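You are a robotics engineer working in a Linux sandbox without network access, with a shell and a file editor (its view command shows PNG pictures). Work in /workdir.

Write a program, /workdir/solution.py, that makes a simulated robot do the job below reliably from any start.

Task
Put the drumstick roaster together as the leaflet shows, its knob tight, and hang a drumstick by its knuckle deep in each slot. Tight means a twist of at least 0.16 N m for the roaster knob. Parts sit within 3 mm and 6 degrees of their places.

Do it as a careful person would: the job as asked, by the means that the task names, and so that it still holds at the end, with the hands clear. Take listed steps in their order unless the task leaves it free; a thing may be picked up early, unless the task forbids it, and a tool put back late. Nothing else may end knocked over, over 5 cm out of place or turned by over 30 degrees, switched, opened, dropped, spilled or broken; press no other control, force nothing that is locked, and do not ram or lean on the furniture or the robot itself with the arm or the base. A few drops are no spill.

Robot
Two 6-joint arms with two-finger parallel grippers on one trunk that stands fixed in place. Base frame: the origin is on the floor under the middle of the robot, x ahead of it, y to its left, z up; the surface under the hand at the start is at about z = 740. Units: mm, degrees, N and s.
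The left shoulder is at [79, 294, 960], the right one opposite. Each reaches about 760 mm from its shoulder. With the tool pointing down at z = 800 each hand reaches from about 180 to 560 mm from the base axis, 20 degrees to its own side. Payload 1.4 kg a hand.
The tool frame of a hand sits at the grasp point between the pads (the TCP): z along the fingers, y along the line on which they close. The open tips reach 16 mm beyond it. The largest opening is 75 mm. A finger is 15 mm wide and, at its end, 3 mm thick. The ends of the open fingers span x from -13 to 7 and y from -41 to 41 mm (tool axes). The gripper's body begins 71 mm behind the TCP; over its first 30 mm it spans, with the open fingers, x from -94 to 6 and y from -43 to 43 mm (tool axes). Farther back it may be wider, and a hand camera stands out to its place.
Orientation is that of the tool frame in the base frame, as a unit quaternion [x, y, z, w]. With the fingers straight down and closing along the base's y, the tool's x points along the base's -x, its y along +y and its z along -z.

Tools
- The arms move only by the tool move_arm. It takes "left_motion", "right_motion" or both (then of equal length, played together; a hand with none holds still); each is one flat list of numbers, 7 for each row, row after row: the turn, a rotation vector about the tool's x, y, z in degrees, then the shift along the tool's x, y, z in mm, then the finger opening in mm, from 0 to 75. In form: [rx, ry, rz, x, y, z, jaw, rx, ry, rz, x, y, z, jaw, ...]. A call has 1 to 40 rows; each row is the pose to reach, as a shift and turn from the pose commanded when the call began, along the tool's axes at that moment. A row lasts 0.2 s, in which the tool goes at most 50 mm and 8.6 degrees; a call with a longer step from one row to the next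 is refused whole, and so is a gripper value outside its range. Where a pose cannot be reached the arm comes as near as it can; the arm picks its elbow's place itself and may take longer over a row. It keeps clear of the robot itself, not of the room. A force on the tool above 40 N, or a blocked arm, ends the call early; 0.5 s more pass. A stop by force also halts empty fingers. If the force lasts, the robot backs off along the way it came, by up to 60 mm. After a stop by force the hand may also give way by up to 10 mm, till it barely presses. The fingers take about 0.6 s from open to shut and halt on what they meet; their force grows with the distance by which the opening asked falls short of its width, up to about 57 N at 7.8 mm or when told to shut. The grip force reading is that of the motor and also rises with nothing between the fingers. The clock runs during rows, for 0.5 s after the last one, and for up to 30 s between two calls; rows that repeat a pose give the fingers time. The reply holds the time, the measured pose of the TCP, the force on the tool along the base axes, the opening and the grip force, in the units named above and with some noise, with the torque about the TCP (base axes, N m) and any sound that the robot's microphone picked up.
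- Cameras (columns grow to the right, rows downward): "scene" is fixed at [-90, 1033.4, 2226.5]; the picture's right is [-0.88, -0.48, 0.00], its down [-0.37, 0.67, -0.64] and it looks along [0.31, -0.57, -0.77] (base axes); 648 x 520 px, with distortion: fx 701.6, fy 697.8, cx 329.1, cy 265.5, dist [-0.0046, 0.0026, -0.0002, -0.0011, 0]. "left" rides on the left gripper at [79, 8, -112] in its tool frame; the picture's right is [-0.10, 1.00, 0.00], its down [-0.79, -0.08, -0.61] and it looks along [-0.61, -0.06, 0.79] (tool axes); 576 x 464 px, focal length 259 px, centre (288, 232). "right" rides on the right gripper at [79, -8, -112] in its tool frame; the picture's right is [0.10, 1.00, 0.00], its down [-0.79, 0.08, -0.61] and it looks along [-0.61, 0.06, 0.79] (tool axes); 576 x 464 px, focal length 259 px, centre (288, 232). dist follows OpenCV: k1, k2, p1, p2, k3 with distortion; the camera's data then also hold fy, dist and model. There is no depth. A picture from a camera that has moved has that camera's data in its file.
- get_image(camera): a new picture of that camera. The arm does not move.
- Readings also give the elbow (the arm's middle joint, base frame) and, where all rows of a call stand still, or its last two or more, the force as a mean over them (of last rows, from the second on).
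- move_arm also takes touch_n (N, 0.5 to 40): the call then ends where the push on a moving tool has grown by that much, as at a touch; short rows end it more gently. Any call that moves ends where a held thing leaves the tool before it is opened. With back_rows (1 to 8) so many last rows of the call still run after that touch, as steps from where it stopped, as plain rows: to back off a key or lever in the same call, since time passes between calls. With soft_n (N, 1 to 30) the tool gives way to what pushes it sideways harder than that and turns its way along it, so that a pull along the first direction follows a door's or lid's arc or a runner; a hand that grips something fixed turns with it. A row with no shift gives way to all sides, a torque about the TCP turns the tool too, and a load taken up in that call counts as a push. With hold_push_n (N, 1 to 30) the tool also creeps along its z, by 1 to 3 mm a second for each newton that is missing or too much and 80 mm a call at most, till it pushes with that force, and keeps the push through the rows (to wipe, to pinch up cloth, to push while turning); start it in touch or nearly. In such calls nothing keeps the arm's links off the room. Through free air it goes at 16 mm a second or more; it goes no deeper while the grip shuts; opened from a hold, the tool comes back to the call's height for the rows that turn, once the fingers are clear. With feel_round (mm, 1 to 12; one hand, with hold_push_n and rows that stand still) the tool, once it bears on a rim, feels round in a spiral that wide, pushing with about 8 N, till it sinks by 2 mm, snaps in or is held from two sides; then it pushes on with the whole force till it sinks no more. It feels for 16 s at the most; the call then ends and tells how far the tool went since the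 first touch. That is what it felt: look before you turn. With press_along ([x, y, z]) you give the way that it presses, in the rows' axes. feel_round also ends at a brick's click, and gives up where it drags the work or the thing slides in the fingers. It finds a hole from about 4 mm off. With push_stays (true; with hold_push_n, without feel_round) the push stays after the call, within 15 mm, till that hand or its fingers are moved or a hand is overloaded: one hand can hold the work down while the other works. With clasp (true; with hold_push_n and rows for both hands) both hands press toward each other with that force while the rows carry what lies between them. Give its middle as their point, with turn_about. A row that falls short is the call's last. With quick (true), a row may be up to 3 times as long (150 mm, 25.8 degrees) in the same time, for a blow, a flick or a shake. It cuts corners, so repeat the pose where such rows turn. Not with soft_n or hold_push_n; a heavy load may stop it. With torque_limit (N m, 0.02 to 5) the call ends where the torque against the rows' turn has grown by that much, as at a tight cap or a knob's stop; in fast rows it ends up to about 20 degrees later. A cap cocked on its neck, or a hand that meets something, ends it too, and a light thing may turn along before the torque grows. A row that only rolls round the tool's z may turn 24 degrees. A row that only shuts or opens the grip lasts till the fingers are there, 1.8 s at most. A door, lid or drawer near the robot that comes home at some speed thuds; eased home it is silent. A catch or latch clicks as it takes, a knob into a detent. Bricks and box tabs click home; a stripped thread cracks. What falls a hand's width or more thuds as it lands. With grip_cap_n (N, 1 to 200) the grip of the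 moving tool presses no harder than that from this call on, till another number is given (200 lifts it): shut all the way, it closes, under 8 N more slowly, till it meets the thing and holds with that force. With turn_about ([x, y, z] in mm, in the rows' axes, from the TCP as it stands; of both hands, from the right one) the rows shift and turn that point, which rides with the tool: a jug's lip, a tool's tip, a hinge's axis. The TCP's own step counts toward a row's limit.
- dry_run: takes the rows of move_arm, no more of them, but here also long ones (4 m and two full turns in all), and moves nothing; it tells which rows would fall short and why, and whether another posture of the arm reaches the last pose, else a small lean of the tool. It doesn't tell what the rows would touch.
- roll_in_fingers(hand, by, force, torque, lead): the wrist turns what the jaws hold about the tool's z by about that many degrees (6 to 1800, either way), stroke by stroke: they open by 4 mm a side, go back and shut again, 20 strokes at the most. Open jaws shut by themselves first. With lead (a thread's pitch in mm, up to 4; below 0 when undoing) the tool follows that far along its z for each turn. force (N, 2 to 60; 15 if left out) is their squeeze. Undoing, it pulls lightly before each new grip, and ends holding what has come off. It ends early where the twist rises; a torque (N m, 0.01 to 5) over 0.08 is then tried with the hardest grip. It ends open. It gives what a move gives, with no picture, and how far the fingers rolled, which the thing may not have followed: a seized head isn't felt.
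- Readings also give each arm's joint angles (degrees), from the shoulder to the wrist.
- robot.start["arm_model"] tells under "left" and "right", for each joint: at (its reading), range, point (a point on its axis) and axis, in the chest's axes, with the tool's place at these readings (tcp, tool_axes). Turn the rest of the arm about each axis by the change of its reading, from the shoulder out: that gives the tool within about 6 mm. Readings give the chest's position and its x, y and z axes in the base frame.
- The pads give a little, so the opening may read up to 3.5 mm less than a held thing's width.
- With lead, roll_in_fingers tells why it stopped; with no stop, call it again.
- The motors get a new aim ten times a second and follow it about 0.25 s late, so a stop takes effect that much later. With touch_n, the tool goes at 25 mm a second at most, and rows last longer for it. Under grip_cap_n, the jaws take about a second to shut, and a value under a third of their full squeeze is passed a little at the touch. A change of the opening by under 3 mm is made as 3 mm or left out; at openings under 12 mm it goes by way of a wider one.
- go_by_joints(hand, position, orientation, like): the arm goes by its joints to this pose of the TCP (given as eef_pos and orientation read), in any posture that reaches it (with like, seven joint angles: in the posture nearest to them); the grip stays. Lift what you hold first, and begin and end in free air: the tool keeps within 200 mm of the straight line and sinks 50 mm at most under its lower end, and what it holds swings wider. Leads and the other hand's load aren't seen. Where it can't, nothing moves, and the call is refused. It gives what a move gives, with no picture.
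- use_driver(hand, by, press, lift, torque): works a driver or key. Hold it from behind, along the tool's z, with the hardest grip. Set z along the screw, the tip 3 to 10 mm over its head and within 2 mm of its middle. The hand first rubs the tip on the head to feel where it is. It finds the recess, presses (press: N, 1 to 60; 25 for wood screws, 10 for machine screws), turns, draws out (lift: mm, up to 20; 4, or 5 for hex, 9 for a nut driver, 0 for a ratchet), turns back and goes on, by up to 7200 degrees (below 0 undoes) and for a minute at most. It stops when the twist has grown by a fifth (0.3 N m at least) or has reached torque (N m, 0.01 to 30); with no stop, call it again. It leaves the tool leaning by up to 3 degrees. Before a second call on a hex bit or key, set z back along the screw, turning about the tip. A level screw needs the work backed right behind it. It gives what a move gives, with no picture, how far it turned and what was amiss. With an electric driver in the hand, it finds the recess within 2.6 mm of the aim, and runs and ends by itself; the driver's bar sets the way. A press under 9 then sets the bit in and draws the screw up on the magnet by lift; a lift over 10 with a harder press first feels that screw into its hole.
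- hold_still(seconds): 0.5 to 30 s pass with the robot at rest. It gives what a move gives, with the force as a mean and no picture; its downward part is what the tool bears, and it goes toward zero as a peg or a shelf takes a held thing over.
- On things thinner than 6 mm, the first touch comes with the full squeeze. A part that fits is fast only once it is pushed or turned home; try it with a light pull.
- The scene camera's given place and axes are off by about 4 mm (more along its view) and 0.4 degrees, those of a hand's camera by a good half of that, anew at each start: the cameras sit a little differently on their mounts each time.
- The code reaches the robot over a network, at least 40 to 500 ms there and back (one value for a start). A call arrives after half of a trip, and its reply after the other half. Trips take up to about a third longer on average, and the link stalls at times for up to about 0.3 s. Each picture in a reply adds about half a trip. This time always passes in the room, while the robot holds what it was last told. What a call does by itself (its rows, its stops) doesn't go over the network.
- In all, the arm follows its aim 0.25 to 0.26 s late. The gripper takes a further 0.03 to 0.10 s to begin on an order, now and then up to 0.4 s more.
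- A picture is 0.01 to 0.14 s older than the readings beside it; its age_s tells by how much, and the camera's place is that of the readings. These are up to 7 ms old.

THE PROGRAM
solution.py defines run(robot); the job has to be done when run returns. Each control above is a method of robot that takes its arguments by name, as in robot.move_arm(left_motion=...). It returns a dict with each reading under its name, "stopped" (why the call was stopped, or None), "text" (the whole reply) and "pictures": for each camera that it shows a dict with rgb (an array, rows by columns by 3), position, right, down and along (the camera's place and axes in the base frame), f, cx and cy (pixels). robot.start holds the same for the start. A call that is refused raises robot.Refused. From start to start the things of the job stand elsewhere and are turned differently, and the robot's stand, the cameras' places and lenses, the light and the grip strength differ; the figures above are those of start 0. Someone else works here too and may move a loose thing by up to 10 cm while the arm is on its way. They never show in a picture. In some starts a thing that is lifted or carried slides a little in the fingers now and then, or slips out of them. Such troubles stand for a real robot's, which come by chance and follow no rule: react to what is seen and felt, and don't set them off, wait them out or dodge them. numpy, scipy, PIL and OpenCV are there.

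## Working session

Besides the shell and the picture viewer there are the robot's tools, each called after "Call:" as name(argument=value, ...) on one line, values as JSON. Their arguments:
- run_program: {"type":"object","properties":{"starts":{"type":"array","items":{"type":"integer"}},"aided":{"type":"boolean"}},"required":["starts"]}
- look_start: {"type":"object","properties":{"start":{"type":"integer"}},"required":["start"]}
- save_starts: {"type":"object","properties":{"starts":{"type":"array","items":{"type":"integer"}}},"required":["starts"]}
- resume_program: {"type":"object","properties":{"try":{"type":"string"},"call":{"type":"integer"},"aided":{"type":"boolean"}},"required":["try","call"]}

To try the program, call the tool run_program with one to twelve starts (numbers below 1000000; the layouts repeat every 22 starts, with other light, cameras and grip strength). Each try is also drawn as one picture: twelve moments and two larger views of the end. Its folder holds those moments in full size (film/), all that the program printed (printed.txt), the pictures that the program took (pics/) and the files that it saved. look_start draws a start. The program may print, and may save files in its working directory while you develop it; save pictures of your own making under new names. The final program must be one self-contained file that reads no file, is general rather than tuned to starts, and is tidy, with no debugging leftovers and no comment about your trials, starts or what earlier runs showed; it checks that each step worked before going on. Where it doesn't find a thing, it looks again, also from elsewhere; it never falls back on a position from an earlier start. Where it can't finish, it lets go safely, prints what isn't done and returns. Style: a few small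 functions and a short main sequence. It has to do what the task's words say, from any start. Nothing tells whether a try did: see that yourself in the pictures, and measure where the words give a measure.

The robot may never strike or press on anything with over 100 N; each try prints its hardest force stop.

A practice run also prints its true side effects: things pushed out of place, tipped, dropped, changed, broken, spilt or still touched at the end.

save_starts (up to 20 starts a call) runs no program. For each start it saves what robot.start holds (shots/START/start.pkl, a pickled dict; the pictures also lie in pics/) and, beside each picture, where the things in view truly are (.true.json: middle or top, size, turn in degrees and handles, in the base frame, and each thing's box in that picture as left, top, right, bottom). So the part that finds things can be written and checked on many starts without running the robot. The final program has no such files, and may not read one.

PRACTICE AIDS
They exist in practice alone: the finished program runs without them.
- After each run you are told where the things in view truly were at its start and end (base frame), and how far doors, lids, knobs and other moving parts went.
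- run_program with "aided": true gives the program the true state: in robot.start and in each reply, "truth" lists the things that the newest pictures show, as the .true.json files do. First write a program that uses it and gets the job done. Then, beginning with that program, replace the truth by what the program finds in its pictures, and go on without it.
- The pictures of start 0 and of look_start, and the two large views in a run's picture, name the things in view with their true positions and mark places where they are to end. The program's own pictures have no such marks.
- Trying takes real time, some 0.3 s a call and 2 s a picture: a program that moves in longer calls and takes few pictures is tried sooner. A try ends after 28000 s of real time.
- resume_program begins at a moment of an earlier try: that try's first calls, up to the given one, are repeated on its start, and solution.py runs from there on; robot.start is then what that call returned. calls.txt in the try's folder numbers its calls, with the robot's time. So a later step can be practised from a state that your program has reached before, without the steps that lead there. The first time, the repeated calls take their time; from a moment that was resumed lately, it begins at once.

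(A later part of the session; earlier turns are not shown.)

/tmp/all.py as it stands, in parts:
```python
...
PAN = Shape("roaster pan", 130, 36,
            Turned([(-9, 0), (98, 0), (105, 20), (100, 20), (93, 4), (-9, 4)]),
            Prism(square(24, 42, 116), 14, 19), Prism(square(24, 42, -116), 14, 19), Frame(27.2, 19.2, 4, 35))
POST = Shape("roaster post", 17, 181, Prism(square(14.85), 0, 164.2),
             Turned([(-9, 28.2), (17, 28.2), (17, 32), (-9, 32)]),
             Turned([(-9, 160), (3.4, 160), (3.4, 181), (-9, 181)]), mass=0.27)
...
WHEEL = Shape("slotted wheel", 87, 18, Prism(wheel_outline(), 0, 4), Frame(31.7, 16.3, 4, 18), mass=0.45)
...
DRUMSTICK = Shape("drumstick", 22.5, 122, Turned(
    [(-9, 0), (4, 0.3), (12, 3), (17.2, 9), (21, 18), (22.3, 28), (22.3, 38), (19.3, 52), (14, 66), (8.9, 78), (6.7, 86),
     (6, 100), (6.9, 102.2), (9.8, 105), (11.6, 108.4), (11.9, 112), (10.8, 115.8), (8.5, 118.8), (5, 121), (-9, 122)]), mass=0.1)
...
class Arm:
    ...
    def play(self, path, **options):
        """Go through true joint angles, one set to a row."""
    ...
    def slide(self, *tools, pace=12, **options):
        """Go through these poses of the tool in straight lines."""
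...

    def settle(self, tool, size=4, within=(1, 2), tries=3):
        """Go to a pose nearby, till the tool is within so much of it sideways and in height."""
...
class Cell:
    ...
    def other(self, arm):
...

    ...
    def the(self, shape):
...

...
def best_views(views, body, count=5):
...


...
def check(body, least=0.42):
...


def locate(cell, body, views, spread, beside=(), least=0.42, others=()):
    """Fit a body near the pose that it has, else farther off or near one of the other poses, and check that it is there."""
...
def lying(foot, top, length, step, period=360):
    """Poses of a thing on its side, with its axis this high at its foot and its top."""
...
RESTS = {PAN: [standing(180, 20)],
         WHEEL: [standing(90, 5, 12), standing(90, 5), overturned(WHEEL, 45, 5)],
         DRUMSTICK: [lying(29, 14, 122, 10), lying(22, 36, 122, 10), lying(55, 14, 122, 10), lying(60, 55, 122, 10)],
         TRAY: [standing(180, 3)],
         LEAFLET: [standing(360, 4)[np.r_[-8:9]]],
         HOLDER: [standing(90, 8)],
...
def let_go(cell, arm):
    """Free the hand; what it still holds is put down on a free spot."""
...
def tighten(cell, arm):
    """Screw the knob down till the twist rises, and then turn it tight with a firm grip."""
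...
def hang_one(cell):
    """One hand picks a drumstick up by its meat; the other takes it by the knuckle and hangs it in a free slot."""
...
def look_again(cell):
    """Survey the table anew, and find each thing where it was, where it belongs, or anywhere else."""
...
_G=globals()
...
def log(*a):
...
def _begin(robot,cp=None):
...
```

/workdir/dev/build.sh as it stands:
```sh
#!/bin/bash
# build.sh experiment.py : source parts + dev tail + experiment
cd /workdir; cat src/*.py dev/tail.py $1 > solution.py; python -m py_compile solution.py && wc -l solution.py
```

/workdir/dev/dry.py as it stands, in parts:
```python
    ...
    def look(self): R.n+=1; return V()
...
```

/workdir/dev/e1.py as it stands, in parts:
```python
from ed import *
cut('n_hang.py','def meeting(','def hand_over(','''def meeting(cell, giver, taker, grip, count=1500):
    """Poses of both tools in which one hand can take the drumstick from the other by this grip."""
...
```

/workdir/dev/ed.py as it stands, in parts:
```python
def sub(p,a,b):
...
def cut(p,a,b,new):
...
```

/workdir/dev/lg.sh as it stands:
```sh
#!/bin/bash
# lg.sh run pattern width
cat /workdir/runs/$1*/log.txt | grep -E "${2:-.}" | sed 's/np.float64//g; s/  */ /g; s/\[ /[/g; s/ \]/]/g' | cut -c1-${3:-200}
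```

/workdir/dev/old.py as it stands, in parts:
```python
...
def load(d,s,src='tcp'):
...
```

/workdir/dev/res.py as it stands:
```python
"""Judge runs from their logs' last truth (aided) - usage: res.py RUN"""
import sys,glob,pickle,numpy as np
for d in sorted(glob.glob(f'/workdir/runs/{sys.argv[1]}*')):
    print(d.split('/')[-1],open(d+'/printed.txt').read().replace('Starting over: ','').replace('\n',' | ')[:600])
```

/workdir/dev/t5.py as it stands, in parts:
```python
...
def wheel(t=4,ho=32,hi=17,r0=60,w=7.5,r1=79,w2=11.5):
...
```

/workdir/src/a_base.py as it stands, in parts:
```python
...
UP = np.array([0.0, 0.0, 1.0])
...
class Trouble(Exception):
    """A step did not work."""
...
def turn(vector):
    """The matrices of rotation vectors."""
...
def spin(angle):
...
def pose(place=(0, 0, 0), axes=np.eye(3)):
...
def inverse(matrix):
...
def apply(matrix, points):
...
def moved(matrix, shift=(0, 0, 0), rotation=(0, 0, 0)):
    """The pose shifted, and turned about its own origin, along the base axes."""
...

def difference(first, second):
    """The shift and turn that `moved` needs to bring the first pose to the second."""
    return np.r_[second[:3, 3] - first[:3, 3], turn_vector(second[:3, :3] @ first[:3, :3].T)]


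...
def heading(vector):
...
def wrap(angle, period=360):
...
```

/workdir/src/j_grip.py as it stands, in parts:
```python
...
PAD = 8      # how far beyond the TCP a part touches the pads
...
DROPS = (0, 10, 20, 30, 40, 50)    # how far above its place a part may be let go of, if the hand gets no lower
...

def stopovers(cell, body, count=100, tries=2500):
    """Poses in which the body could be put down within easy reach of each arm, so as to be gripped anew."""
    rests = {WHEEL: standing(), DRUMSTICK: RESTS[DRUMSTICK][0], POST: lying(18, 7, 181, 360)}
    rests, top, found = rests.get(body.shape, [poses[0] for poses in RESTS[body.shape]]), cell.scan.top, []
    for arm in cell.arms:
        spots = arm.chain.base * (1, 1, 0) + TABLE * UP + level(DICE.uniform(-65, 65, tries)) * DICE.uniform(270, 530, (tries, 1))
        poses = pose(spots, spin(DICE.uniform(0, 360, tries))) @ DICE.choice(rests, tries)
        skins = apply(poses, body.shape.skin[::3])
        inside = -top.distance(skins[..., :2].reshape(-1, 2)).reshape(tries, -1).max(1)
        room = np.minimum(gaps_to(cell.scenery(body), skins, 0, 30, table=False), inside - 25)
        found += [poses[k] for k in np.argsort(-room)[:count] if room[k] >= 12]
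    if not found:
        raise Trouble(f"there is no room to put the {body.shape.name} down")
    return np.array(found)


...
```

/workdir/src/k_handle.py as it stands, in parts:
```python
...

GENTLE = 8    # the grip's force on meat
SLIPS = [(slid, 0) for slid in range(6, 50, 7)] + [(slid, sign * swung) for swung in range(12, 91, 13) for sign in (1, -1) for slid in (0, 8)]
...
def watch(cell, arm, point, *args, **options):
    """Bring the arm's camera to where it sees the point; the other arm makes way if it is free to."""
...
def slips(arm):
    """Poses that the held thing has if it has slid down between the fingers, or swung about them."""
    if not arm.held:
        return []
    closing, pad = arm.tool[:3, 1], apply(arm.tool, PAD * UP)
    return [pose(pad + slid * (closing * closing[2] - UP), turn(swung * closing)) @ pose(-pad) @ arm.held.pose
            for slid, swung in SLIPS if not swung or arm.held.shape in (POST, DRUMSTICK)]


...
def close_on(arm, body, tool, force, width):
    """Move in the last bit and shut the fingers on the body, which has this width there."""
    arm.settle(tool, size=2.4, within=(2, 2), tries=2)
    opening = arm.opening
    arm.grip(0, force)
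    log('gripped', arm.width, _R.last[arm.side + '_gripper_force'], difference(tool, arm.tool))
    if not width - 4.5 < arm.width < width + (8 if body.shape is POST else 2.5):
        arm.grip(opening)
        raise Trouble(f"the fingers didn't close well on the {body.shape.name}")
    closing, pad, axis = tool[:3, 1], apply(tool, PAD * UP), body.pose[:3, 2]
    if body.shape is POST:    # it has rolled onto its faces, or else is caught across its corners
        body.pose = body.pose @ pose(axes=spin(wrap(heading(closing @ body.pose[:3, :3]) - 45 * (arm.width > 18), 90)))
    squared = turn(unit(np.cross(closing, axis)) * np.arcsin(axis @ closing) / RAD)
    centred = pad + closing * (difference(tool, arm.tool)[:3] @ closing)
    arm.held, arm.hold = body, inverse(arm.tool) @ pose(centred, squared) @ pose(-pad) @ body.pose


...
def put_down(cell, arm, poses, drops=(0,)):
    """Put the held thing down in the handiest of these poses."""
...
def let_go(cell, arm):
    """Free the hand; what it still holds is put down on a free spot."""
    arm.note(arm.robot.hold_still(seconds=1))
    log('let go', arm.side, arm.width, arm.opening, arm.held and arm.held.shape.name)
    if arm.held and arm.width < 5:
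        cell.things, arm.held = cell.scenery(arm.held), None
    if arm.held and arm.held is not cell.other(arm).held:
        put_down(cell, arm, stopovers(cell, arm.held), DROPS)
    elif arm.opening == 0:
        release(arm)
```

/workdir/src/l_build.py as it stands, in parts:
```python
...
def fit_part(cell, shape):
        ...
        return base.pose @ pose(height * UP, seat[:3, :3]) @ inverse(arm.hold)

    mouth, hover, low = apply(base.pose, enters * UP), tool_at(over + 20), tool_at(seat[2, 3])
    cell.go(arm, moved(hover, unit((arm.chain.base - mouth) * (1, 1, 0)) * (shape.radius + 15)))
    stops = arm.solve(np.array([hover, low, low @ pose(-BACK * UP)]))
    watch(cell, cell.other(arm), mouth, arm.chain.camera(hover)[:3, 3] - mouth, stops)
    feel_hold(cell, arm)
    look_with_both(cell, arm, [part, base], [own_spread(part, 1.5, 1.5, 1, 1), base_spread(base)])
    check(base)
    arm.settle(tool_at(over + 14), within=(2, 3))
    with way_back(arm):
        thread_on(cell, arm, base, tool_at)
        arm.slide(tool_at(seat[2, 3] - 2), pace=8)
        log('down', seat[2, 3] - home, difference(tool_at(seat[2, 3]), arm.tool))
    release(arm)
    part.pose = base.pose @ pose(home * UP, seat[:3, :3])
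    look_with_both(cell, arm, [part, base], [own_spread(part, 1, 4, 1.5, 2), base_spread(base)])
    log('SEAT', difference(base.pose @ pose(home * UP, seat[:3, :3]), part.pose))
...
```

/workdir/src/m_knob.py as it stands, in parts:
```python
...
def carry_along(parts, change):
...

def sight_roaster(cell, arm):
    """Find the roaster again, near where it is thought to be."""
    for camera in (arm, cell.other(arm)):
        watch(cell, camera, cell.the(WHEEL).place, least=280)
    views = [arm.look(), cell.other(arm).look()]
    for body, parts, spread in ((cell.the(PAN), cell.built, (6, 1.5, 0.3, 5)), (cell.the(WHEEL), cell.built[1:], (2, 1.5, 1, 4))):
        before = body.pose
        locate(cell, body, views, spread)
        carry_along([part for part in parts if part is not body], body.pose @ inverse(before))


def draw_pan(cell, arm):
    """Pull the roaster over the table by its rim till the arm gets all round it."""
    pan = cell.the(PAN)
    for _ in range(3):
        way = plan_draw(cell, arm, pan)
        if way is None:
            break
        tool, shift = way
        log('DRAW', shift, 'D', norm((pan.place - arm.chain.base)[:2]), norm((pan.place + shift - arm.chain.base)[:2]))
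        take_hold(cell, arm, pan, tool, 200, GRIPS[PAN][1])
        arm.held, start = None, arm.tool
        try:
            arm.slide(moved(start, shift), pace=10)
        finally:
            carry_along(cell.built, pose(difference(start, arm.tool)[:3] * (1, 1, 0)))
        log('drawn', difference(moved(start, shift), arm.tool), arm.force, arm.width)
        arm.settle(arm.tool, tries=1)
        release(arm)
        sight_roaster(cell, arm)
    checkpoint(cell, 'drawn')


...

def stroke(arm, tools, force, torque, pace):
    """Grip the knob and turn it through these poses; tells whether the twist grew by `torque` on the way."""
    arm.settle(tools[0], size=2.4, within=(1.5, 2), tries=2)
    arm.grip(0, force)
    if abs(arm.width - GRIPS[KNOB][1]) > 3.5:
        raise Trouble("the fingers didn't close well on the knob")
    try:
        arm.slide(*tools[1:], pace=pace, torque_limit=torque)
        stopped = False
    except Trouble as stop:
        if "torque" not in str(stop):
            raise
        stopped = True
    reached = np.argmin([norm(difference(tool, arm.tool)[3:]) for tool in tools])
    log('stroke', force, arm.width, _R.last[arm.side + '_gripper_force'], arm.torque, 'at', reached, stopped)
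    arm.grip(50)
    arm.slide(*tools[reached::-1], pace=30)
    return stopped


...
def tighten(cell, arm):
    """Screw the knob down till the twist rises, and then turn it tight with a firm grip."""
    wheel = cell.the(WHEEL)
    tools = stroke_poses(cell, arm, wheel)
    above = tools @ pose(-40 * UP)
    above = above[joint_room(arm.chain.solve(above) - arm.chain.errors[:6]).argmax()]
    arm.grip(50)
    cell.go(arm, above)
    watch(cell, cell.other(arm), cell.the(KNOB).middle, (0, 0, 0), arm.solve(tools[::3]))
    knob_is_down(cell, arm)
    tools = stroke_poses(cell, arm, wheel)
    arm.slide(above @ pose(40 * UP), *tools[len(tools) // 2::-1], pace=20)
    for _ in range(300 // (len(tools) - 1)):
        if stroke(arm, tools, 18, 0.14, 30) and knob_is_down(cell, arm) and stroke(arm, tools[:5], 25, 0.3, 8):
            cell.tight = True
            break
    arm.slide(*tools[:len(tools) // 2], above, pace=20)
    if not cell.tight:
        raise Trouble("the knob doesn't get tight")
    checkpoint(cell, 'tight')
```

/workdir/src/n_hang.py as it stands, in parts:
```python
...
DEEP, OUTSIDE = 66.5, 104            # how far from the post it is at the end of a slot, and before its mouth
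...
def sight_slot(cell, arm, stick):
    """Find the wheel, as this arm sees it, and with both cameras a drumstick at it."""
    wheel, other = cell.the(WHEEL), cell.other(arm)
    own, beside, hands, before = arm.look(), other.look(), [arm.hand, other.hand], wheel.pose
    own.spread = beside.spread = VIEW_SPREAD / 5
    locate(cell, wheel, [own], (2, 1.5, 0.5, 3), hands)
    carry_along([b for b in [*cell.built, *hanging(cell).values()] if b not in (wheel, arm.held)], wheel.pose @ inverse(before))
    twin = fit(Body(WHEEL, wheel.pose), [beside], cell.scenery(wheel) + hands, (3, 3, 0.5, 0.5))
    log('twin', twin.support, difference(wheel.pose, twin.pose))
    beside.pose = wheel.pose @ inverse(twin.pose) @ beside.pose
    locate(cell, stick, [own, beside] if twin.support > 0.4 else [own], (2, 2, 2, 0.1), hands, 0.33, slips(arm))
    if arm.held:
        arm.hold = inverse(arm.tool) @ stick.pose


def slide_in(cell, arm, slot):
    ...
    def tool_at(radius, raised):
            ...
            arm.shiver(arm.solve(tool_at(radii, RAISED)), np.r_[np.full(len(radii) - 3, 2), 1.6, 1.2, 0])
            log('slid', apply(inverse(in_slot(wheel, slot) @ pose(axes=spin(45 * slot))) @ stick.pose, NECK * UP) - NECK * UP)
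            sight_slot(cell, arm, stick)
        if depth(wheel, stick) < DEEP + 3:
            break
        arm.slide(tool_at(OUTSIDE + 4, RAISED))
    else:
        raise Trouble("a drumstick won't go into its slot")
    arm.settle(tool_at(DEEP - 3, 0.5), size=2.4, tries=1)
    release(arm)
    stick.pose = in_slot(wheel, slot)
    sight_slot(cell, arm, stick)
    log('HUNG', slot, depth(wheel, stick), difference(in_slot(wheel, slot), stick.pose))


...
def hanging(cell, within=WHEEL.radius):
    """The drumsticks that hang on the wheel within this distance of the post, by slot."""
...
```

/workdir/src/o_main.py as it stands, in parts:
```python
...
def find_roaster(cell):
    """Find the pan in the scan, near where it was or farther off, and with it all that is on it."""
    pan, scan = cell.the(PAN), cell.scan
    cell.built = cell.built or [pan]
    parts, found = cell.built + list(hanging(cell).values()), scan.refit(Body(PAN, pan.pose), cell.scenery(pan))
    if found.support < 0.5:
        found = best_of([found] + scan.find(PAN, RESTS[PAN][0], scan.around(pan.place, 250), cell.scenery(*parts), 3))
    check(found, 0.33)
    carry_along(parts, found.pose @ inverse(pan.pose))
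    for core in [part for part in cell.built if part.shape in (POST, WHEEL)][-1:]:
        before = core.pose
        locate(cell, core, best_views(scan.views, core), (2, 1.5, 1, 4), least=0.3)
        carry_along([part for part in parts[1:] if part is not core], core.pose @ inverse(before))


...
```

```bash
cd /workdir/dev && python yaw.py 033; python yaw.py 032; python res.py 033; ./lg.sh 033_start29 'TROUBLE|stroke|knob height|drawn|DRAW' 200 | head -60
```

```text
33_start24 post -1, tube 0, wheel 0/5, knob 0/5, drawn 3/8, tight -5/-1, -1, -2, -1, -1, 1, -1, -2, 1
33_start27 post -1, tube 0, wheel 0/-1, knob 0/-1, drawn 1/0, tight -5/-6, -7, -7, -7, -7, -8, -8, -8, -8
33_start28 post 3, tube 2, wheel 2/2, knob 2/2, drawn 1/4, tight -4/-2, -2, -3, -2, -3, -3, -5, -4, -5
33_start29 post -1, tube -1, wheel -2/-2, knob -1/-2, drawn 5/10, tight -6/-1
33_start45 post -2, tube -1, wheel -2/-3, drawn -2/-3, tight -4/-5, -5, -5, -8, -8, -9, -10, -10, -9
033_start9 post -2, tube -1, wheel -1/-2, knob -1/-2, drawn 5/9, tight -6/-1, -1, -1, -1, -1, -1, -3, -4, -4
32_start13 post -2, tube -1, wheel -2/-5, knob -2/-5, drawn 0/0, tight -5/-5, -5, -5, -5, -5, -5, -5, -5, -5
32_start22 post 0, tube 0, wheel 0/-2, knob 0/-2, drawn 0/1, tight -5/-5, -4, -4, -4, -6, -6, -6, -6, -5
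32_start45 post -1, tube 0, wheel 0/-1, drawn 0/-1, tight -6/-7
032_start9 
033_start24 the left arm was stopped: stopped in row 10 (left hand): the held thing left the tool; the commanded pose is now the measured one | the hands find no place to meet | The roaster is put together, and a drumstick hangs in each slot. | 
033_start27 The roaster is put together, and a drumstick hangs in each slot. | 
033_start28 the roaster post isn't where it should be | The roaster is put together, and a drumstick hangs in each slot. | 
033_start29 the fingers didn't close well on the smoke cup lid | the slotted wheel isn't where it should be | the drumstick can't be brought to its place as it is held | the drumstick can't be brought to its place as it is held | the drumstick can't be brought to its place as it is held | the drumstick can't be brought to its place as it is held | the drumstick can't be brought to its place as it is held | Not done: hang a drumstick, hang a drumstick, hang a drumstick, hang a drumstick, hang a drumstick, hang a drumstick, hang a drumstick, hang a drumstick | 
033_start45 the hands find no place to meet | the hands find no place to meet | the hands find no place to meet | The roaster is put together, and a drumstick hangs in each slot. | 
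033_start9 the roaster post had to be put down, to be gripped anew | the hands find no place to meet | the hands find no place to meet | The roaster is put together, and a drumstick hangs in each slot. | 
[120 289s 84c] TROUBLE the fingers didn't close well on the smoke cup lid [('fit_part', 1613), ('fetch', 1522), ('take_hold', 1499), ('close_on', 1510)]
[292 660s 111c] DRAW [-69.28 -40. 0.] D 448.88 369.01
[304 689s 112c] drawn [14.54 4.15 3.82 0.56 -2.93 -0.36] [4.9 3.8 -3.8] 5.0
[311 702s 113c] CHECKPOINT drawn call 311
[316 714s 114c] knob height [0.13 -0.54 27.2]
[320 737s 114c] stroke 18 37.3 14.8 [-0.02 -0.03 0.02] at 18 False
[325 758s 114c] stroke 18 37.1 14.5 [-0.06 0.14 0.] at 18 False
[330 780s 114c] stroke 18 37.1 14.6 [-0.07 0.1 0.06] at 18 False
[336 802s 114c] stroke 18 37.1 14.9 [-0.09 0.12 0.03] at 18 False
[342 826s 115c] stroke 18 37.1 15.2 [-0.1 0.1 0.04] at 18 False
[347 848s 115c] stroke 18 37.1 15.2 [-0.02 0.12 0.03] at 18 False
[353 871s 115c] stroke 18 37.1 15.4 [-0.08 0.11 0.04] at 18 False
[358 893s 115c] stroke 18 37.1 15.0 [-0.08 0.11 0.06] at 18 False
[364 916s 115c] stroke 18 37.3 15.1 [-0.07 0.15 0.04] at 18 False
[369 939s 115c] stroke 18 37.3 15.6 [-0.06 0.09 0.07] at 18 False
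[374 961s 115c] stroke 18 37.3 14.6 [-0.01 0.04 0.03] at 18 False
[379 982s 115c] stroke 18 37.1 14.2 [-0.14 0.17 0.11] at 18 False
[384 997s 115c] stroke 18 37.1 15.1 [0.02 0.01 0.] at 0 True
[388 999s 116c] knob height [-0.08 -0.25 19.35]
[391 1009s 116c] stroke 25 37.1 26.9 [0.07 -0.05 0.1] at 2 True
[425 1096s 120c] TROUBLE the slotted wheel isn't where it should be [('hang_one', 1970), ('slide_in', 1913), ('sight_slot', 1887), ('locate', 1116), ('check', 1103)]
[427 1101s 121c] TROUBLE the drumstick can't be brought to its place as it is held [('let_go', 1563), ('put_down', 1546), ('best_way', 1375)]
[429 1106s 122c] TROUBLE the drumstick can't be brought to its place as it is held [('let_go', 1563), ('put_down', 1546), ('best_way', 1375)]
[431 1111s 124c] TROUBLE the drumstick can't be brought to its place as it is held [('let_go', 1563), ('put_down', 1546), ('best_way', 1375)]
[433 1116s 126c] TROUBLE the drumstick can't be brought to its place as it is held [('let_go', 1563), ('put_down', 1546), ('best_way', 1375)]
[435 1122s 127c] TROUBLE the drumstick can't be brought to its place as it is held [('let_go', 1563), ('put_down', 1546), ('best_way', 1375)]
```

```bash
cd /workdir && ls runs/033_start9 | head -30; cat runs/033_start9/calls.txt | tail -3; cat runs/033_start9/printed.txt; python - <<'E'
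import json
t=json.load(open('/workdir/shots/0/pics/000_scene.true.json')) if False else None
E
ls shots | head -30; ls shots/0 shots/0/pics
```

```text
calls.txt
cp_128.pkl
cp_160.pkl
cp_191.pkl
cp_222.pkl
cp_253.pkl
cp_283.pkl
cp_302.pkl
cp_38.pkl
cp_383.pkl
cp_426.pkl
cp_469.pkl
cp_485.pkl
cp_529.pkl
cp_570.pkl
cp_58.pkl
cp_613.pkl
cp_656.pkl
cp_672.pkl
cp_716.pkl
cp_759.pkl
cp_800.pkl
cp_848.pkl
cp_96.pkl
film
film.png
log.txt
pics
printed.txt
rec.pkl
882 1912.3 s move_arm
883 1912.4 s get_image
884 1917.7 s move_arm
Starting over: the roaster post had to be put down, to be gripped anew
Starting over: the hands find no place to meet
Starting over: the hands find no place to meet
The roaster is put together, and a drumstick hangs in each slot.
0
1
10
11
12
13
14
15
16
17
18
19
2
20
21
22
23
24
25
26
27
28
29
3
30
31
32
33
34
35
shots/0:
pics
start.pkl

shots/0/pics:
000_left.json
000_left.png
000_left.true.json
000_right.json
000_right.png
000_right.true.json
000_scene.json
000_scene.png
000_scene.true.json
```

```bash
cd /workdir/dev && cat > t50.py <<'E'
from env import *
for d in sorted(glob.glob(f'/workdir/runs/{sys.argv[1]}*')):
    f=open(d+'/rec.pkl','rb'); n=-1; 
    L=open(d+'/log.txt').read().split('\n')
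    t=[int(l.split()[-1]) for l in L if 'CHECKPOINT tight' in l]
    if not t: continue
    t=t[0]; print(d[-10:],t)
    while True:
        try: name,k,r=pickle.load(f)
        except EOFError: break
        n+=1
        if t-17<n<=t+3:
            T={x['name']:x for x in r.get('truth') or []}
            s=' '.join(f"{q[-5:]} {T[q]['yaw']} z{T[q]['centre'][2]}" for q in('roaster pan','roaster post','slotted wheel','roaster knob') if q in T)
            print('  ',n,name,{a:b for a,b in k.items() if 'motion' not in a},r.get('right_torque'),r.get('right_grip_width'),(r.get('stopped') or '')[:70],s)
E
python t50.py 033_start2[47] | cut -c1-260
```

```text
33_start24 358
   342 move_arm {'grip_cap_n': 18} [-0.03, -0.04, -0.01] 37.2  r pan 14.0 z758.0  post 10.0 z839.0 wheel -76.0 z906.0  knob 44.0 z930.0
   343 move_arm {'torque_limit': 0.14} [-0.04, 0.11, 0.03] 37.2  r pan 14.0 z758.0  post 9.0 z839.0 wheel -76.0 z906.0  knob -136.0 z929.0
   344 move_arm {'grip_cap_n': 200} [-0.03, -0.03, 0.02] 50.4  r pan 14.0 z758.0  post 9.0 z838.0 wheel -76.0 z906.0  knob -136.0 z929.0
   345 move_arm {} [0.0, 0.07, 0.01] 50.4  r pan 14.0 z758.0  post 9.0 z838.0 wheel -76.0 z906.0  knob -136.0 z929.0
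   346 move_arm {} [-0.01, -0.01, -0.02] 50.4  r pan 14.0 z758.0  post 9.0 z838.0 wheel -76.0 z906.0  knob -136.0 z929.0
   347 move_arm {'grip_cap_n': 18} [0.0, -0.01, 0.0] 37.2  r pan 14.0 z758.0  post 9.0 z838.0 wheel -76.0 z906.0  knob -136.0 z929.0
   348 move_arm {'torque_limit': 0.14} [0.0, 0.09, -0.02] 37.2 stopped in row 33 (right hand): the torque grew by the amount asked; t r pan 14.0 z758.0  post 9.0 z839.0 wheel -76.0 z906.0  knob 48.0 z929.0
   349 move_arm {'grip_cap_n': 200} [-0.01, 0.02, 0.0] 50.2  r pan 14.0 z758.0  post 9.0 z838.0 wheel -76.0 z906.0  knob 48.0 z929.0
   350 move_arm {} [-0.01, 0.03, -0.03] 50.2  r pan 14.0 z758.0  post 9.0 z838.0 wheel -76.0 z906.0  knob 48.0 z929.0
   351 get_image {'camera': 'right'} None None  r pan 14.0 z758.0  post 9.0 z838.0 wheel -76.0 z906.0  knob 48.0 z929.0
   352 get_image {'camera': 'left'} None None  r pan 14.0 z758.0  post 9.0 z838.0 wheel -76.0 z906.0  knob 48.0 z929.0
   353 move_arm {} [0.01, 0.03, 0.0] 50.2  r pan 14.0 z758.0  post 9.0 z838.0 wheel -76.0 z906.0  knob 48.0 z929.0
   354 move_arm {'grip_cap_n': 25} [0.01, -0.04, -0.02] 37.0  r pan 14.0 z758.0  post 10.0 z838.0 wheel -76.0 z906.0  knob 48.0 z929.0
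   355 move_arm {'torque_limit': 0.3} [0.03, -0.04, 0.05] 36.9 stopped in row 10 (right hand): the torque grew by the amount asked; t r pan 14.0 z758.0  post 9.0 z838.0 wheel -77.0 z906.0  knob 31.0 z929.0
   356 move_arm {'grip_cap_n': 200} [0.01, 0.02, 0.03] 50.0  r pan 14.0 z758.0  post 9.0 z838.0 wheel -77.0 z906.0  knob 31.0 z929.0
   357 move_arm {} [-0.04, 0.01, -0.01] 50.0  r pan 14.0 z758.0  post 9.0 z838.0 wheel -77.0 z906.0  knob 31.0 z929.0
   358 move_arm {} [0.01, 0.01, 0.04] 50.0  r pan 14.0 z758.0  post 9.0 z838.0 wheel -77.0 z906.0  knob 31.0 z929.0
   359 move_arm {'grip_cap_n': 200} [-0.02, 0.0, 0.05] 50.0  r pan 14.0 z758.0  post 9.0 z838.0 wheel -77.0 z906.0  knob 31.0 z929.0
   360 move_arm {} [0.02, 0.01, 0.01] 50.0  r pan 14.0 z758.0  post 9.0 z838.0 wheel -77.0 z906.0  knob 31.0 z929.0
   361 get_image {'camera': 'left'} None None  r pan 14.0 z758.0  post 9.0 z838.0 wheel -77.0 z906.0  knob 31.0 z929.0
33_start27 359
   343 move_arm {'grip_cap_n': 18} [0.03, 0.01, -0.02] 36.7  r pan -96.0 z758.0  post 80.0 z838.0 wheel -100.0 z906.0  knob -55.0 z930.0
   344 move_arm {'torque_limit': 0.14} [-0.15, 0.14, 0.08] 36.7  r pan -96.0 z758.0  post 79.0 z839.0 wheel -101.0 z906.0  knob 125.0 z929.0
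   345 move_arm {'grip_cap_n': 200} [-0.01, 0.03, 0.03] 49.6  r pan -96.0 z758.0  post 79.0 z838.0 wheel -101.0 z906.0  knob 125.0 z929.0
   346 move_arm {} [-0.01, 0.01, -0.02] 49.6  r pan -96.0 z758.0  post 79.0 z838.0 wheel -101.0 z906.0  knob 125.0 z929.0
   347 move_arm {} [0.02, 0.0, 0.01] 49.6  r pan -96.0 z758.0  post 79.0 z838.0 wheel -101.0 z906.0  knob 125.0 z929.0
   348 move_arm {'grip_cap_n': 18} [0.01, 0.01, -0.04] 36.7  r pan -96.0 z758.0  post 79.0 z838.0 wheel -101.0 z906.0  knob 125.0 z929.0
   349 move_arm {'torque_limit': 0.14} [0.01, 0.01, 0.01] 36.7 stopped in row 31 (right hand): the torque grew by the amount asked; t r pan -96.0 z758.0  post 80.0 z839.0 wheel -100.0 z906.0  knob -50.0 z929.0
   350 move_arm {'grip_cap_n': 200} [-0.05, -0.06, -0.04] 49.8  r pan -96.0 z758.0  post 80.0 z838.0 wheel -100.0 z906.0  knob -50.0 z929.0
   351 move_arm {} [-0.01, -0.06, -0.02] 49.8  r pan -96.0 z758.0  post 80.0 z838.0 wheel -100.0 z906.0  knob -50.0 z929.0
   352 get_image {'camera': 'right'} None None  r pan -96.0 z758.0  post 80.0 z838.0 wheel -100.0 z906.0  knob -50.0 z929.0
   353 get_image {'camera': 'left'} None None  r pan -96.0 z758.0  post 80.0 z838.0 wheel -100.0 z906.0  knob -50.0 z929.0
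   354 move_arm {} [0.0, -0.01, 0.01] 49.8  r pan -96.0 z758.0  post 80.0 z838.0 wheel -100.0 z906.0  knob -50.0 z929.0
   355 move_arm {'grip_cap_n': 25} [-0.02, 0.03, -0.02] 37.0  r pan -96.0 z758.0  post 80.0 z838.0 wheel -100.0 z906.0  knob -49.0 z929.0
   356 move_arm {'torque_limit': 0.3} [0.03, -0.04, 0.05] 37.0 stopped in row 6 (right hand): the torque grew by the amount asked; th r pan -96.0 z758.0  post 79.0 z839.0 wheel -102.0 z906.0  knob -62.0 z929.0
   357 move_arm {'grip_cap_n': 200} [-0.03, 0.01, 0.0] 49.8  r pan -96.0 z758.0  post 79.0 z838.0 wheel -102.0 z906.0  knob -62.0 z929.0
   358 move_arm {} [0.01, 0.0, -0.02] 49.8  r pan -96.0 z758.0  post 79.0 z838.0 wheel -102.0 z906.0  knob -62.0 z929.0
   359 move_arm {} [0.03, 0.02, 0.02] 49.8  r pan -96.0 z758.0  post 79.0 z838.0 wheel -102.0 z906.0  knob -62.0 z929.0
   360 move_arm {'grip_cap_n': 200} [-0.01, -0.01, 0.02] 49.8  r pan -96.0 z758.0  post 79.0 z838.0 wheel -102.0 z906.0  knob -62.0 z929.0
   361 move_arm {} [0.0, 0.02, 0.02] 49.8  r pan -96.0 z758.0  post 79.0 z838.0 wheel -102.0 z906.0  knob -62.0 z929.0
   362 get_image {'camera': 'left'} None None  r pan -96.0 z758.0  post 79.0 z838.0 wheel -102.0 z906.0  knob -62.0 z929.0
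```

```bash
cd /workdir/dev && cat > e60.py <<'E'
from ed import *
sub('a_base.py','''def difference(first, second):''','''def about(point, axes):
    """The change of pose that turns things so about the point."""
    return pose(point, axes) @ pose(-point)


def difference(first, second):''')
sub('k_handle.py','''    return [pose(pad + slid * (closing * closing[2] - UP), turn(swung * closing)) @ pose(-pad) @ arm.held.pose
''','''    return [moved(about(pad, turn(swung * closing)) @ arm.held.pose, slid * (closing * closing[2] - UP))
''')
sub('k_handle.py','''    centred = pad + closing * (difference(tool, arm.tool)[:3] @ closing)
    arm.held, arm.hold = body, inverse(arm.tool) @ pose(centred, squared) @ pose(-pad) @ body.pose
''','''    centred = closing * (difference(tool, arm.tool)[:3] @ closing)
    arm.held, arm.hold = body, inverse(arm.tool) @ moved(about(pad, squared) @ body.pose, centred)
''')
sub('k_handle.py','GENTLE = 8    #','GENTLE = 18   #')
sub('k_handle.py','''        put_down(cell, arm, stopovers(cell, arm.held), DROPS)''','''        by_its_top = arm.held.shape in (POST, DRUMSTICK) and arm.hold[2, 2] < -0.5
        put_down(cell, arm, stopovers(cell, arm.held, aslant=by_its_top), DROPS)''')
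sub('j_grip.py','''def stopovers(cell, body, count=100, tries=2500):''','''def stopovers(cell, body, aslant=False, count=100, tries=2500):''')
sub('j_grip.py','''    rests, top, found = rests.get(body.shape, [poses[0] for poses in RESTS[body.shape]]), cell.scan.top, []
''','''    rests, top, found = rests.get(body.shape, [poses[0] for poses in RESTS[body.shape]]), cell.scan.top, []
    if aslant:
        rests = lying(9, 9 + 0.7 * body.shape.height, body.shape.height, 360)
''')
cut('m_knob.py','def sight_roaster','def draw_pan','''def find_top(cell, views, spread=(2, 1.5, 1, 4), beside=(), least=0.42):
    """Find the wheel, or the post before the wheel is on, and with it the other parts; both have some play in the pan."""
    top, held = [part for part in cell.built if part.shape in (POST, WHEEL)][-1], [arm.held for arm in cell.arms]
    before, (pan, *riders) = top.pose, [b for b in [*cell.built, *hanging(cell).values()] if b not in (top, *held)]
    locate(cell, top, views, spread, beside, least, before @ pose(axes=spin([5, -5, 10, -10])))
    carry_along(riders, top.pose @ inverse(before))
    pan.pose = moved(pan.pose, top.place - before[:3, 3])


def sight_roaster(cell, arm):
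    """Find the roaster again, near where it is thought to be."""
    pan, before = cell.the(PAN), cell.the(PAN).pose
    for camera in (arm, cell.other(arm)):
        watch(cell, camera, cell.the(WHEEL).place, least=280)
    views = [arm.look(), cell.other(arm).look()]
    locate(cell, pan, views, (6, 1.5, 0.3, 5))
    carry_along(cell.built[1:], pan.pose @ inverse(before))
    find_top(cell, views)


''')
sub('m_knob.py','''def stroke(arm, tools, force, torque, pace):
    """Grip the knob and turn it through these poses; tells whether the twist grew by `torque` on the way."""''',
'''def stroke(arm, tools, force, torque, pace, back=0):
    """Grip the knob and turn it through these poses; tells whether the twist grew by `torque` on the way.

    If so, the knob is turned `back`, and takes the post along to the middle of its play."""''')
sub('m_knob.py','''    reached = np.argmin(''','''    if stopped and back:
        arm.slide(about(apply(arm.tool, PAD * UP), spin(back)) @ arm.tool, pace=4)
    reached = np.argmin(''')
sub('m_knob.py','stroke(arm, tools[:5], 25, 0.3, 8):','stroke(arm, tools[:5], 25, 0.3, 8, back=5):')
sub('m_knob.py','''        raise Trouble("the knob doesn't get tight")
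''','''        raise Trouble("the knob doesn't get tight")
    sight_roaster(cell, arm)
''')
sub('n_hang.py','''    own, beside, hands, before = arm.look(), other.look(), [arm.hand, other.hand], wheel.pose
''','''    own, beside, hands = arm.look(), other.look(), [arm.hand, other.hand]
''')
sub('n_hang.py','''    locate(cell, wheel, [own], (2, 1.5, 0.5, 3), hands)
    carry_along([b for b in [*cell.built, *hanging(cell).values()] if b not in (wheel, arm.held)], wheel.pose @ inverse(before))
''','''    find_top(cell, [own], (2, 1.5, 0.5, 3), hands)
''')
sub('n_hang.py','''    arm.settle(tool_at(DEEP - 3, 0.5), size=2.4, tries=1)
''','''    askew = wrap(heading(wheel.pose[:, 0]) - heading(cell.the(PAN).pose[:, 0]), 90)
    log('askew', askew)
    if abs(askew) > 3:    # the drumstick takes the wheel back toward the middle of its play
        carry_along([wheel, *hanging(cell).values()], about(wheel.place, spin(-np.clip(askew, -4, 4))))
    arm.settle(tool_at(DEEP - 3, 0.5), size=2.4, tries=1)
''')
sub('o_main.py','''    for core in [part for part in cell.built if part.shape in (POST, WHEEL)][-1:]:
        before = core.pose
        locate(cell, core, best_views(scan.views, core), (2, 1.5, 1, 4), least=0.3)
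        carry_along([part for part in parts[1:] if part is not core], core.pose @ inverse(before))
''','''    if cell.built[1:]:
        find_top(cell, best_views(scan.views, cell.built[-1]), least=0.3)
''')
sub('l_build.py','    check(base)\n','    check(base, 0.3)\n')
E
python e60.py && cd .. && dev/build.sh dev/x1.py && cat dev/dry.py | head -60; cat dev/t32.py
```

```text
2187 solution.py
"""Planning-only harness: perfect arms, no vision."""
from env import *
import env
G=env.__dict__
def _fit(body,views,scenery,spread,scales=1): body.support=0.7; return body
def _refine(bodies,*a):
    for b in bodies: b.support=0.7
    for v in a[0]: v.fitted=v.pose
G.update(fit=_fit,search=lambda *a:None,refine=_refine,snap=lambda *a,**k:None,checkpoint=lambda *a:None,tell=lambda *a:None)
def quiet(): G['log']=lambda *a:None
def perfect(cell):
    class R: last={'right_gripper_force':0,'left_gripper_force':0}; n=0; t=0; truth=None
    G['_R']=R
    def send(self,commands,**o):
        self.command=commands[-1]; R.n+=1+len(commands)//40; R.t+=0.8+0.2*len(commands)
        if self.opening>0: self.width=self.opening
        elif self.width>0 and 'grip_cap_n' in o:
            tcp=apply(self.tool,PAD*UP); b=min(cell.things,key=lambda b:b.distance(tcp[None])[0]+(3 if b.shape is POST else 0) if b.shape is not REST else 99)
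            ys=np.arange(-37,37,0.5); inside=ys[np.min([b.distance(tcp+ys[:,None]*self.tool[:3,1]+dz*self.tool[:3,2]) for dz in (-5,0,3.5)],0)<0]; self.width=np.ptp(inside) if len(inside) else 0
        if self.held: self.held.pose=self.tool@self.hold
    def goto(self,path,*a,**o):
        q=np.array(path[-1]); self.drag=np.zeros(6); r=q
        for _ in range(3): r=q-self.chain.bend(r,self.load)
        self.read=r; send(self,[self.chain.as_read(r)]*len(path))
        if o.get('torque_limit'):
            R.strokes=getattr(R,'strokes',0)+1
            if R.strokes>3: raise Trouble('torque')
    class V: pose=np.eye(4)
    def look(self): R.n+=1; return V()
    Arm.send=send; Arm.play=goto; Arm.shiver=goto; Arm.look=look
    return R
def layout(s):
    cell=Cell(Mock(s)); B=true_bodies(s); cell.things=list(B.values()); cell.built=[B[PAN]]
    for t in truth(s):
        if t['name']=='chicken drumstick':
            rest=lying(29,14,122,1)[0]; d=level(t['yaw']-90); 
            where=pose(axes=spin(t['yaw']-90))@rest; cell.things.append(Body(DRUMSTICK,moved(where,(*t['centre'][:2],TABLE))))
    if WHEEL in B: cell.things.append(Body(REST,pose((*B[WHEEL].place[:2],TABLE))))
    class S: pass
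    cell.scan=sc=S(); sc.cells=np.indices(Scan.SIZE).reshape(2,-1).T; sc.spots=np.c_[Scan.LOW+3*sc.cells,np.full(len(sc.cells),TABLE)]
    edge=max(230,B[PAN].place[0]-225); sc.top=Outline(square(640,1240,edge+320)-(0,100))
    return cell

def assembled(s):
    cell=layout(s); pan=cell.all(PAN)[0]
    for sh,(below,_,_,home) in SEATS.items():
        if not cell.all(sh): cell.things.append(Body(sh,np.eye(4)))
        b=cell.all(sh)[0]; b.pose=cell.all(below)[0].pose@pose(UP*home); cell.built.append(b)
    return cell
from dry import *
import traceback as _tb
for s in map(int,sys.argv[1:]):
    cell=layout(s); R=perfect(cell); t=time.time()
    G['log']=lambda *a: print(' ',*[round(float(x),1) if isinstance(x,float) else x for x in a]) if a[0] in('PLAN','DRAW') else None
    G['knob_is_down']=lambda *a: True
    print('LAYOUT',s)
    try:
        while to_do(cell): to_do(cell)[0][1]()
        st=hanging(cell)[3]; st.pose=in_slot(cell.the(WHEEL),3,80); print(to_do(cell)); to_do(cell)[0][1](); print(to_do(cell))
    except Trouble as e: print('TROUBLE',e,[(f.name,f.line[:60]) for f in _tb.extract_tb(e.__traceback__)][1:-1])
    print(R.n,round(R.t),round(time.time()-t))
```

```bash
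cd /workdir && cat > dev/x2.py <<'E'

def run(robot, _run=run):
    cell=_begin(robot,'/workdir/runs/033_start29/cp_311.pkl')
    try:
        tighten(cell,cell.right)
        hang_one(cell); hang_one(cell)
        keep=_G['slide_in']
        def bad(*a): raise Trouble('test')
        _G['slide_in']=bad
        try: hang_one(cell)
        except Trouble: pass
        _G['slide_in']=keep
        for arm in cell.arms: let_go(cell,arm)
        look_again(cell)
        hang_one(cell)
    except Exception as trouble:
        log('TROUBLE', trouble, [(f.name, f.lineno) for f in _tb.extract_tb(trouble.__traceback__)])
E
dev/build.sh dev/x2.py
```

```text
2200 solution.py
```

Call:
resume_program(try="033_start29", call=311, aided=true)

```text
start 29: the program ran to its end; ended at 1564 s after 300 calls; force stops 0; side effects: none; picture: runs/034_start29/film.png
truly, at the start (base frame, mm): roaster pan middle [470.0, -80.0, 758.0], turned -90.0 degrees; roaster post middle [284.0, -375.0, 830.0], turned 107.0 degrees; smoke cup middle [299.0, -292.0, 756.0], turned 109.0 degrees; smoke cup lid middle [323.0, -556.0, 750.0], turned 93.0 degrees; spacer tube middle [293.0, -466.0, 775.0], turned 71.0 degrees; slotted wheel middle [469.0, -315.0, 761.0], turned 95.0 degrees; chicken drumstick middle [340.0, 328.0, 762.0], turned 159.0 degrees; chicken drumstick middle [407.0, 329.0, 762.0], turned -18.0 degrees; chicken drumstick middle [474.0, 330.0, 762.0], turned 155.0 degrees; chicken drumstick middle [541.0, 331.0, 762.0], turned -19.0 degrees; chicken drumstick middle [342.0, 186.0, 762.0], turned 160.0 degrees; chicken drumstick middle [409.0, 187.0, 762.0], turned -25.0 degrees; chicken drumstick middle [476.0, 188.0, 762.0], turned 163.0 degrees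; chicken drumstick middle [543.0, 189.0, 762.0], turned -23.0 degrees; roaster knob middle [430.0, -561.0, 753.0], turned -76.0 degrees; sheet pan middle [442.0, 259.0, 746.0], turned -89.0 degrees
truly, at the end (base frame, mm): roaster pan middle [419.0, -119.0, 758.0], turned -91.0 degrees; smoke cup middle [419.0, -118.0, 796.0], turned -133.0 degrees; smoke cup lid middle [420.0, -119.0, 816.0], turned 148.0 degrees; spacer tube middle [420.0, -119.0, 862.0], turned 170.0 degrees; slotted wheel middle [419.0, -119.0, 906.0], turned 92.0 degrees; chicken drumstick middle [340.0, 328.0, 762.0], turned 159.0 degrees; chicken drumstick middle [346.0, -354.0, 758.0], turned -172.0 degrees; chicken drumstick middle [485.0, -117.0, 855.0], turned -158.0 degrees; chicken drumstick middle [541.0, 331.0, 762.0], turned -19.0 degrees; chicken drumstick middle [342.0, 186.0, 762.0], turned 160.0 degrees; chicken drumstick middle [465.0, -72.0, 854.0], turned -159.0 degrees; chicken drumstick middle [415.0, -53.0, 855.0], turned -80.0 degrees; chicken drumstick middle [543.0, 189.0, 762.0], turned -23.0 degrees; roaster knob middle [419.0, -119.0, 929.0], turned -36.0 degrees; wheel rest middle [500.0, -330.0, 746.0], turned -90.0 degrees; sheet pan middle [442.0, 259.0, 746.0], turned -89.0 degrees
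```

```bash
cd /workdir/dev && ./lg.sh 034 'TROUBLE|stroke|askew|HUNG|put down|let go|gripped|locate drum|NOW|meeting' 170 | tail -60; python - <<'E'
from env import *
f=open('/workdir/runs/034_start29/rec.pkl','rb'); n=310; prev=None
while True:
    try: name,k,r=pickle.load(f)
    except EOFError: break
    n+=1
    T={x['name']:x for x in r.get('truth') or []}
    s=' '.join(f"{q[-5:]} {T[q]['yaw']}" for q in('roaster pan','roaster post','slotted wheel','roaster knob') if q in T)
    if s!=prev and 380<n<410: print(n,name,{a:b for a,b in k.items() if 'motion' not in a},(r.get('stopped') or '')[:50],s)
    prev=s
E
```

```text
[335 800s 2c] stroke 18 37.1 15.3 [0. 0.05 0.05] at 18 False
[340 821s 2c] stroke 18 37.1 14.8 [-0.1 0.15 0.05] at 18 False
[345 842s 2c] stroke 18 37.1 15.1 [-0.02 0.06 0.05] at 18 False
[351 865s 3c] stroke 18 37.1 15.6 [-0.1 0.12 0.06] at 18 False
[356 886s 3c] stroke 18 37.1 15.6 [-0.11 0.15 0.03] at 18 False
[362 910s 3c] stroke 18 37.1 15.1 [-0.11 0.15 0.07] at 18 False
[367 930s 3c] stroke 18 37.1 15.3 [-0.02 0.05 0.02] at 18 False
[372 952s 3c] stroke 18 37.1 14.8 [0. 0.06 0.06] at 18 False
[377 975s 3c] stroke 18 37.1 14.5 [-0.1 0.12 0.07] at 18 False
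[383 998s 3c] stroke 18 37.1 14.9 [0.01 0.06 0.15] at 18 False
[389 1015s 3c] stroke 18 37.1 14.8 [0.01 -0.02 -0.03] at 0 True
[397 1029s 4c] stroke 25 36.7 26.7 [-0.03 -0.01 0.] at 1 True
[406 1050s 6c] locate drumstick 0.5 [1.15 -0.7 2.31 -0.41 0.02 -0.12]
[408 1056s 6c] locate drumstick 0.59 [-0.14 0.37 -0.2 0.07 -0.05 -0.34]
[414 1069s 6c] gripped 42.1 14.8 [1.24 -0.71 0.1 0.06 0.26 -0.1]
[416 1073s 7c] meeting 40 2.4 20.57 [352.91 5.56 944.64] [-13. 42. 18. 28. -67. -81.] [41. 3. 35. 1. 20. -28.] tilt 31.81
[419 1085s 7c] locate drumstick 0.7 [-2.53 2.06 1.28 1.06 0.54 0.65]
[423 1092s 8c] locate drumstick 0.66 [0.2 -0.25 0.2 0.1 0.13 0.11]
[426 1099s 8c] gripped 21.4 25.1 [0.68 1.23 0.51 0.23 -0. -0.41]
[434 1119s 9c] locate drumstick 0.57 [-3.18 -2.91 3.7 -0.4 0.79 -0.]
[439 1132s 9c] locate drumstick 0.61 [-0.44 -0.27 -0.43 -0.2 0.44 0.]
[439 1132s 9c] askew 3.57
[446 1143s 10c] locate drumstick 0.68 [0.09 0.15 -1.46 0.49 0.07 -0.]
[446 1143s 10c] HUNG 1 66.17 [0.09 0.15 -1.46 0.49 0.07 -0.]
[449 1150s 11c] locate drumstick 0.44 [0.12 1.49 -0.15 -0.56 -0.01 0.43]
[451 1157s 11c] locate drumstick 0.55 [0.96 -1.4 -0.01 0.01 0.08 -0.59]
[457 1170s 11c] gripped 42.1 14.8 [-0.4 0.39 -2.36 0.14 0.3 -0.22]
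[459 1174s 12c] meeting 40 2.5 19.63 [447.42 88.87 951.47] [1. 44. 15. 22. -68. -90.] [39. 31. -5. 15. 24. -13.] tilt 30.34
[462 1181s 12c] locate drumstick 0.64 [-3.9 -0.16 -0.74 -0.3 1.71 0.95]
[467 1192s 12c] locate drumstick 0.63 [-0.47 -1.31 -0.37 -0.51 0.33 0.13]
[471 1201s 13c] gripped 21.4 25.1 [-0.14 0.18 0.09 -0.09 0.1 -0.07]
[478 1218s 14c] locate drumstick 0.63 [-0.7 -1.13 0.49 -0.4 -0.5 0.]
[484 1234s 19c] locate drumstick 0.53 [-3.38 1.58 0.95 1.23 1.28 -0.01]
[484 1234s 19c] askew 1.6
[491 1249s 20c] locate drumstick 0.55 [-1.72 0.27 -1.52 -0.35 0.42 0.01]
[491 1249s 20c] HUNG 0 65.56 [-1.72 0.27 -1.52 -0.35 0.42 0.01]
[494 1257s 21c] locate drumstick 0.54 [2.13 1.49 0.82 -0.07 -0.01 -0.04]
[496 1262s 22c] locate drumstick 0.57 [0.63 -0.64 0.48 -0.37 0.01 0.19]
[503 1278s 22c] gripped 42.1 14.1 [0.09 -0.22 1.23 -0.04 -0.05 0.17]
[505 1282s 22c] meeting 40 3.13 17.35 [430.81 95.44 975.93] [4. 40. 14. 44. -69. -81.] [38. 29. -6. 16. 32. -5.] tilt 35.72
[508 1296s 23c] locate drumstick 0.68 [-2.56 -0.69 -1.51 -0.63 0.39 0.27]
[514 1309s 23c] locate drumstick 0.68 [-0.73 -0.73 -0.26 -0.19 0.39 0.28]
[517 1316s 24c] gripped 21.4 23.9 [0.14 1.8 0.61 -0.09 -0.21 0.01]
[521 1324s 24c] let go left 58.9 58.8 None
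[522 1326s 24c] let go right 21.4 0 drumstick
[524 1345s 38c] locate drumstick 0.75 [-2.07 -0.01 -0.81 -0.08 0.61 0.61]
[525 1349s 38c] put down [-4.27 1.06 -0.3 -0.32 0.1 0.21]
[564 1433s 55c] NOW pan 0.77 tick 0.70 tick 0.68 tick 0.69 tick 0.67 tick 0.69 tick 0.71 tick 0.67 tray 0.63 flet 0.72 lder 0.85 rest 0.00 tick 0.72 7 1:68.4 0:67.6
[567 1456s 56c] locate drumstick 0.45 [0.69 -0.67 0.34 0.08 0.01 -0.12]
[569 1462s 57c] locate drumstick 0.51 [0.57 0.65 -0.08 0.14 -0.02 0.18]
[577 1480s 57c] gripped 41.9 13.3 [1.04 1.61 -0.78 -0.03 -0.24 -0.16]
[579 1484s 58c] meeting 40 2.1 25.92 [394.31 39.28 945.51] [-14. 15. 46. -17. -56. 45.] [37. 19. 13. 14. 22. 10.] tilt 31.03
[582 1494s 58c] locate drumstick 0.6 [-3.21 1.62 -0.18 1.12 1.25 0.78]
[587 1504s 58c] locate drumstick 0.62 [-0.89 -0.49 -0.37 -0.26 0.46 0.3]
[590 1511s 58c] gripped 21.4 23.3 [-0.27 -0.81 1.93 0.02 -0.1 -0.09]
[597 1523s 64c] locate drumstick 0.52 [-0.51 -1.64 -0.28 -0.12 0.13 0.]
[604 1547s 70c] locate drumstick 0.41 [-2.07 -0.84 0.18 -0.14 0.75 0.]
[604 1547s 70c] askew 2.71
[611 1563s 71c] locate drumstick 0.57 [-4.79 1.37 -2.21 0.57 1.93 -0.05]
[611 1563s 71c] HUNG 2 66.89 [-4.79 1.37 -2.21 0.57 1.93 -0.05]
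382 move_arm {'grip_cap_n': 18}  r pan -91.0  post 84.0 wheel 89.0  knob 158.0
383 move_arm {'torque_limit': 0.14}  r pan -91.0  post 83.0 wheel 88.0  knob -21.0
384 move_arm {'grip_cap_n': 200}  r pan -91.0  post 83.0 wheel 89.0  knob -21.0
389 move_arm {'torque_limit': 0.14} stopped in row 3 (right hand): the torque grew by  r pan -91.0  post 84.0 wheel 89.0  knob -23.0
396 move_arm {'torque_limit': 0.3} stopped in row 7 (right hand): the torque grew by  r pan -91.0  post 83.0 wheel 88.0  knob -40.0
397 move_arm {}  r pan -91.0  post 87.0 wheel 92.0  knob -36.0
```

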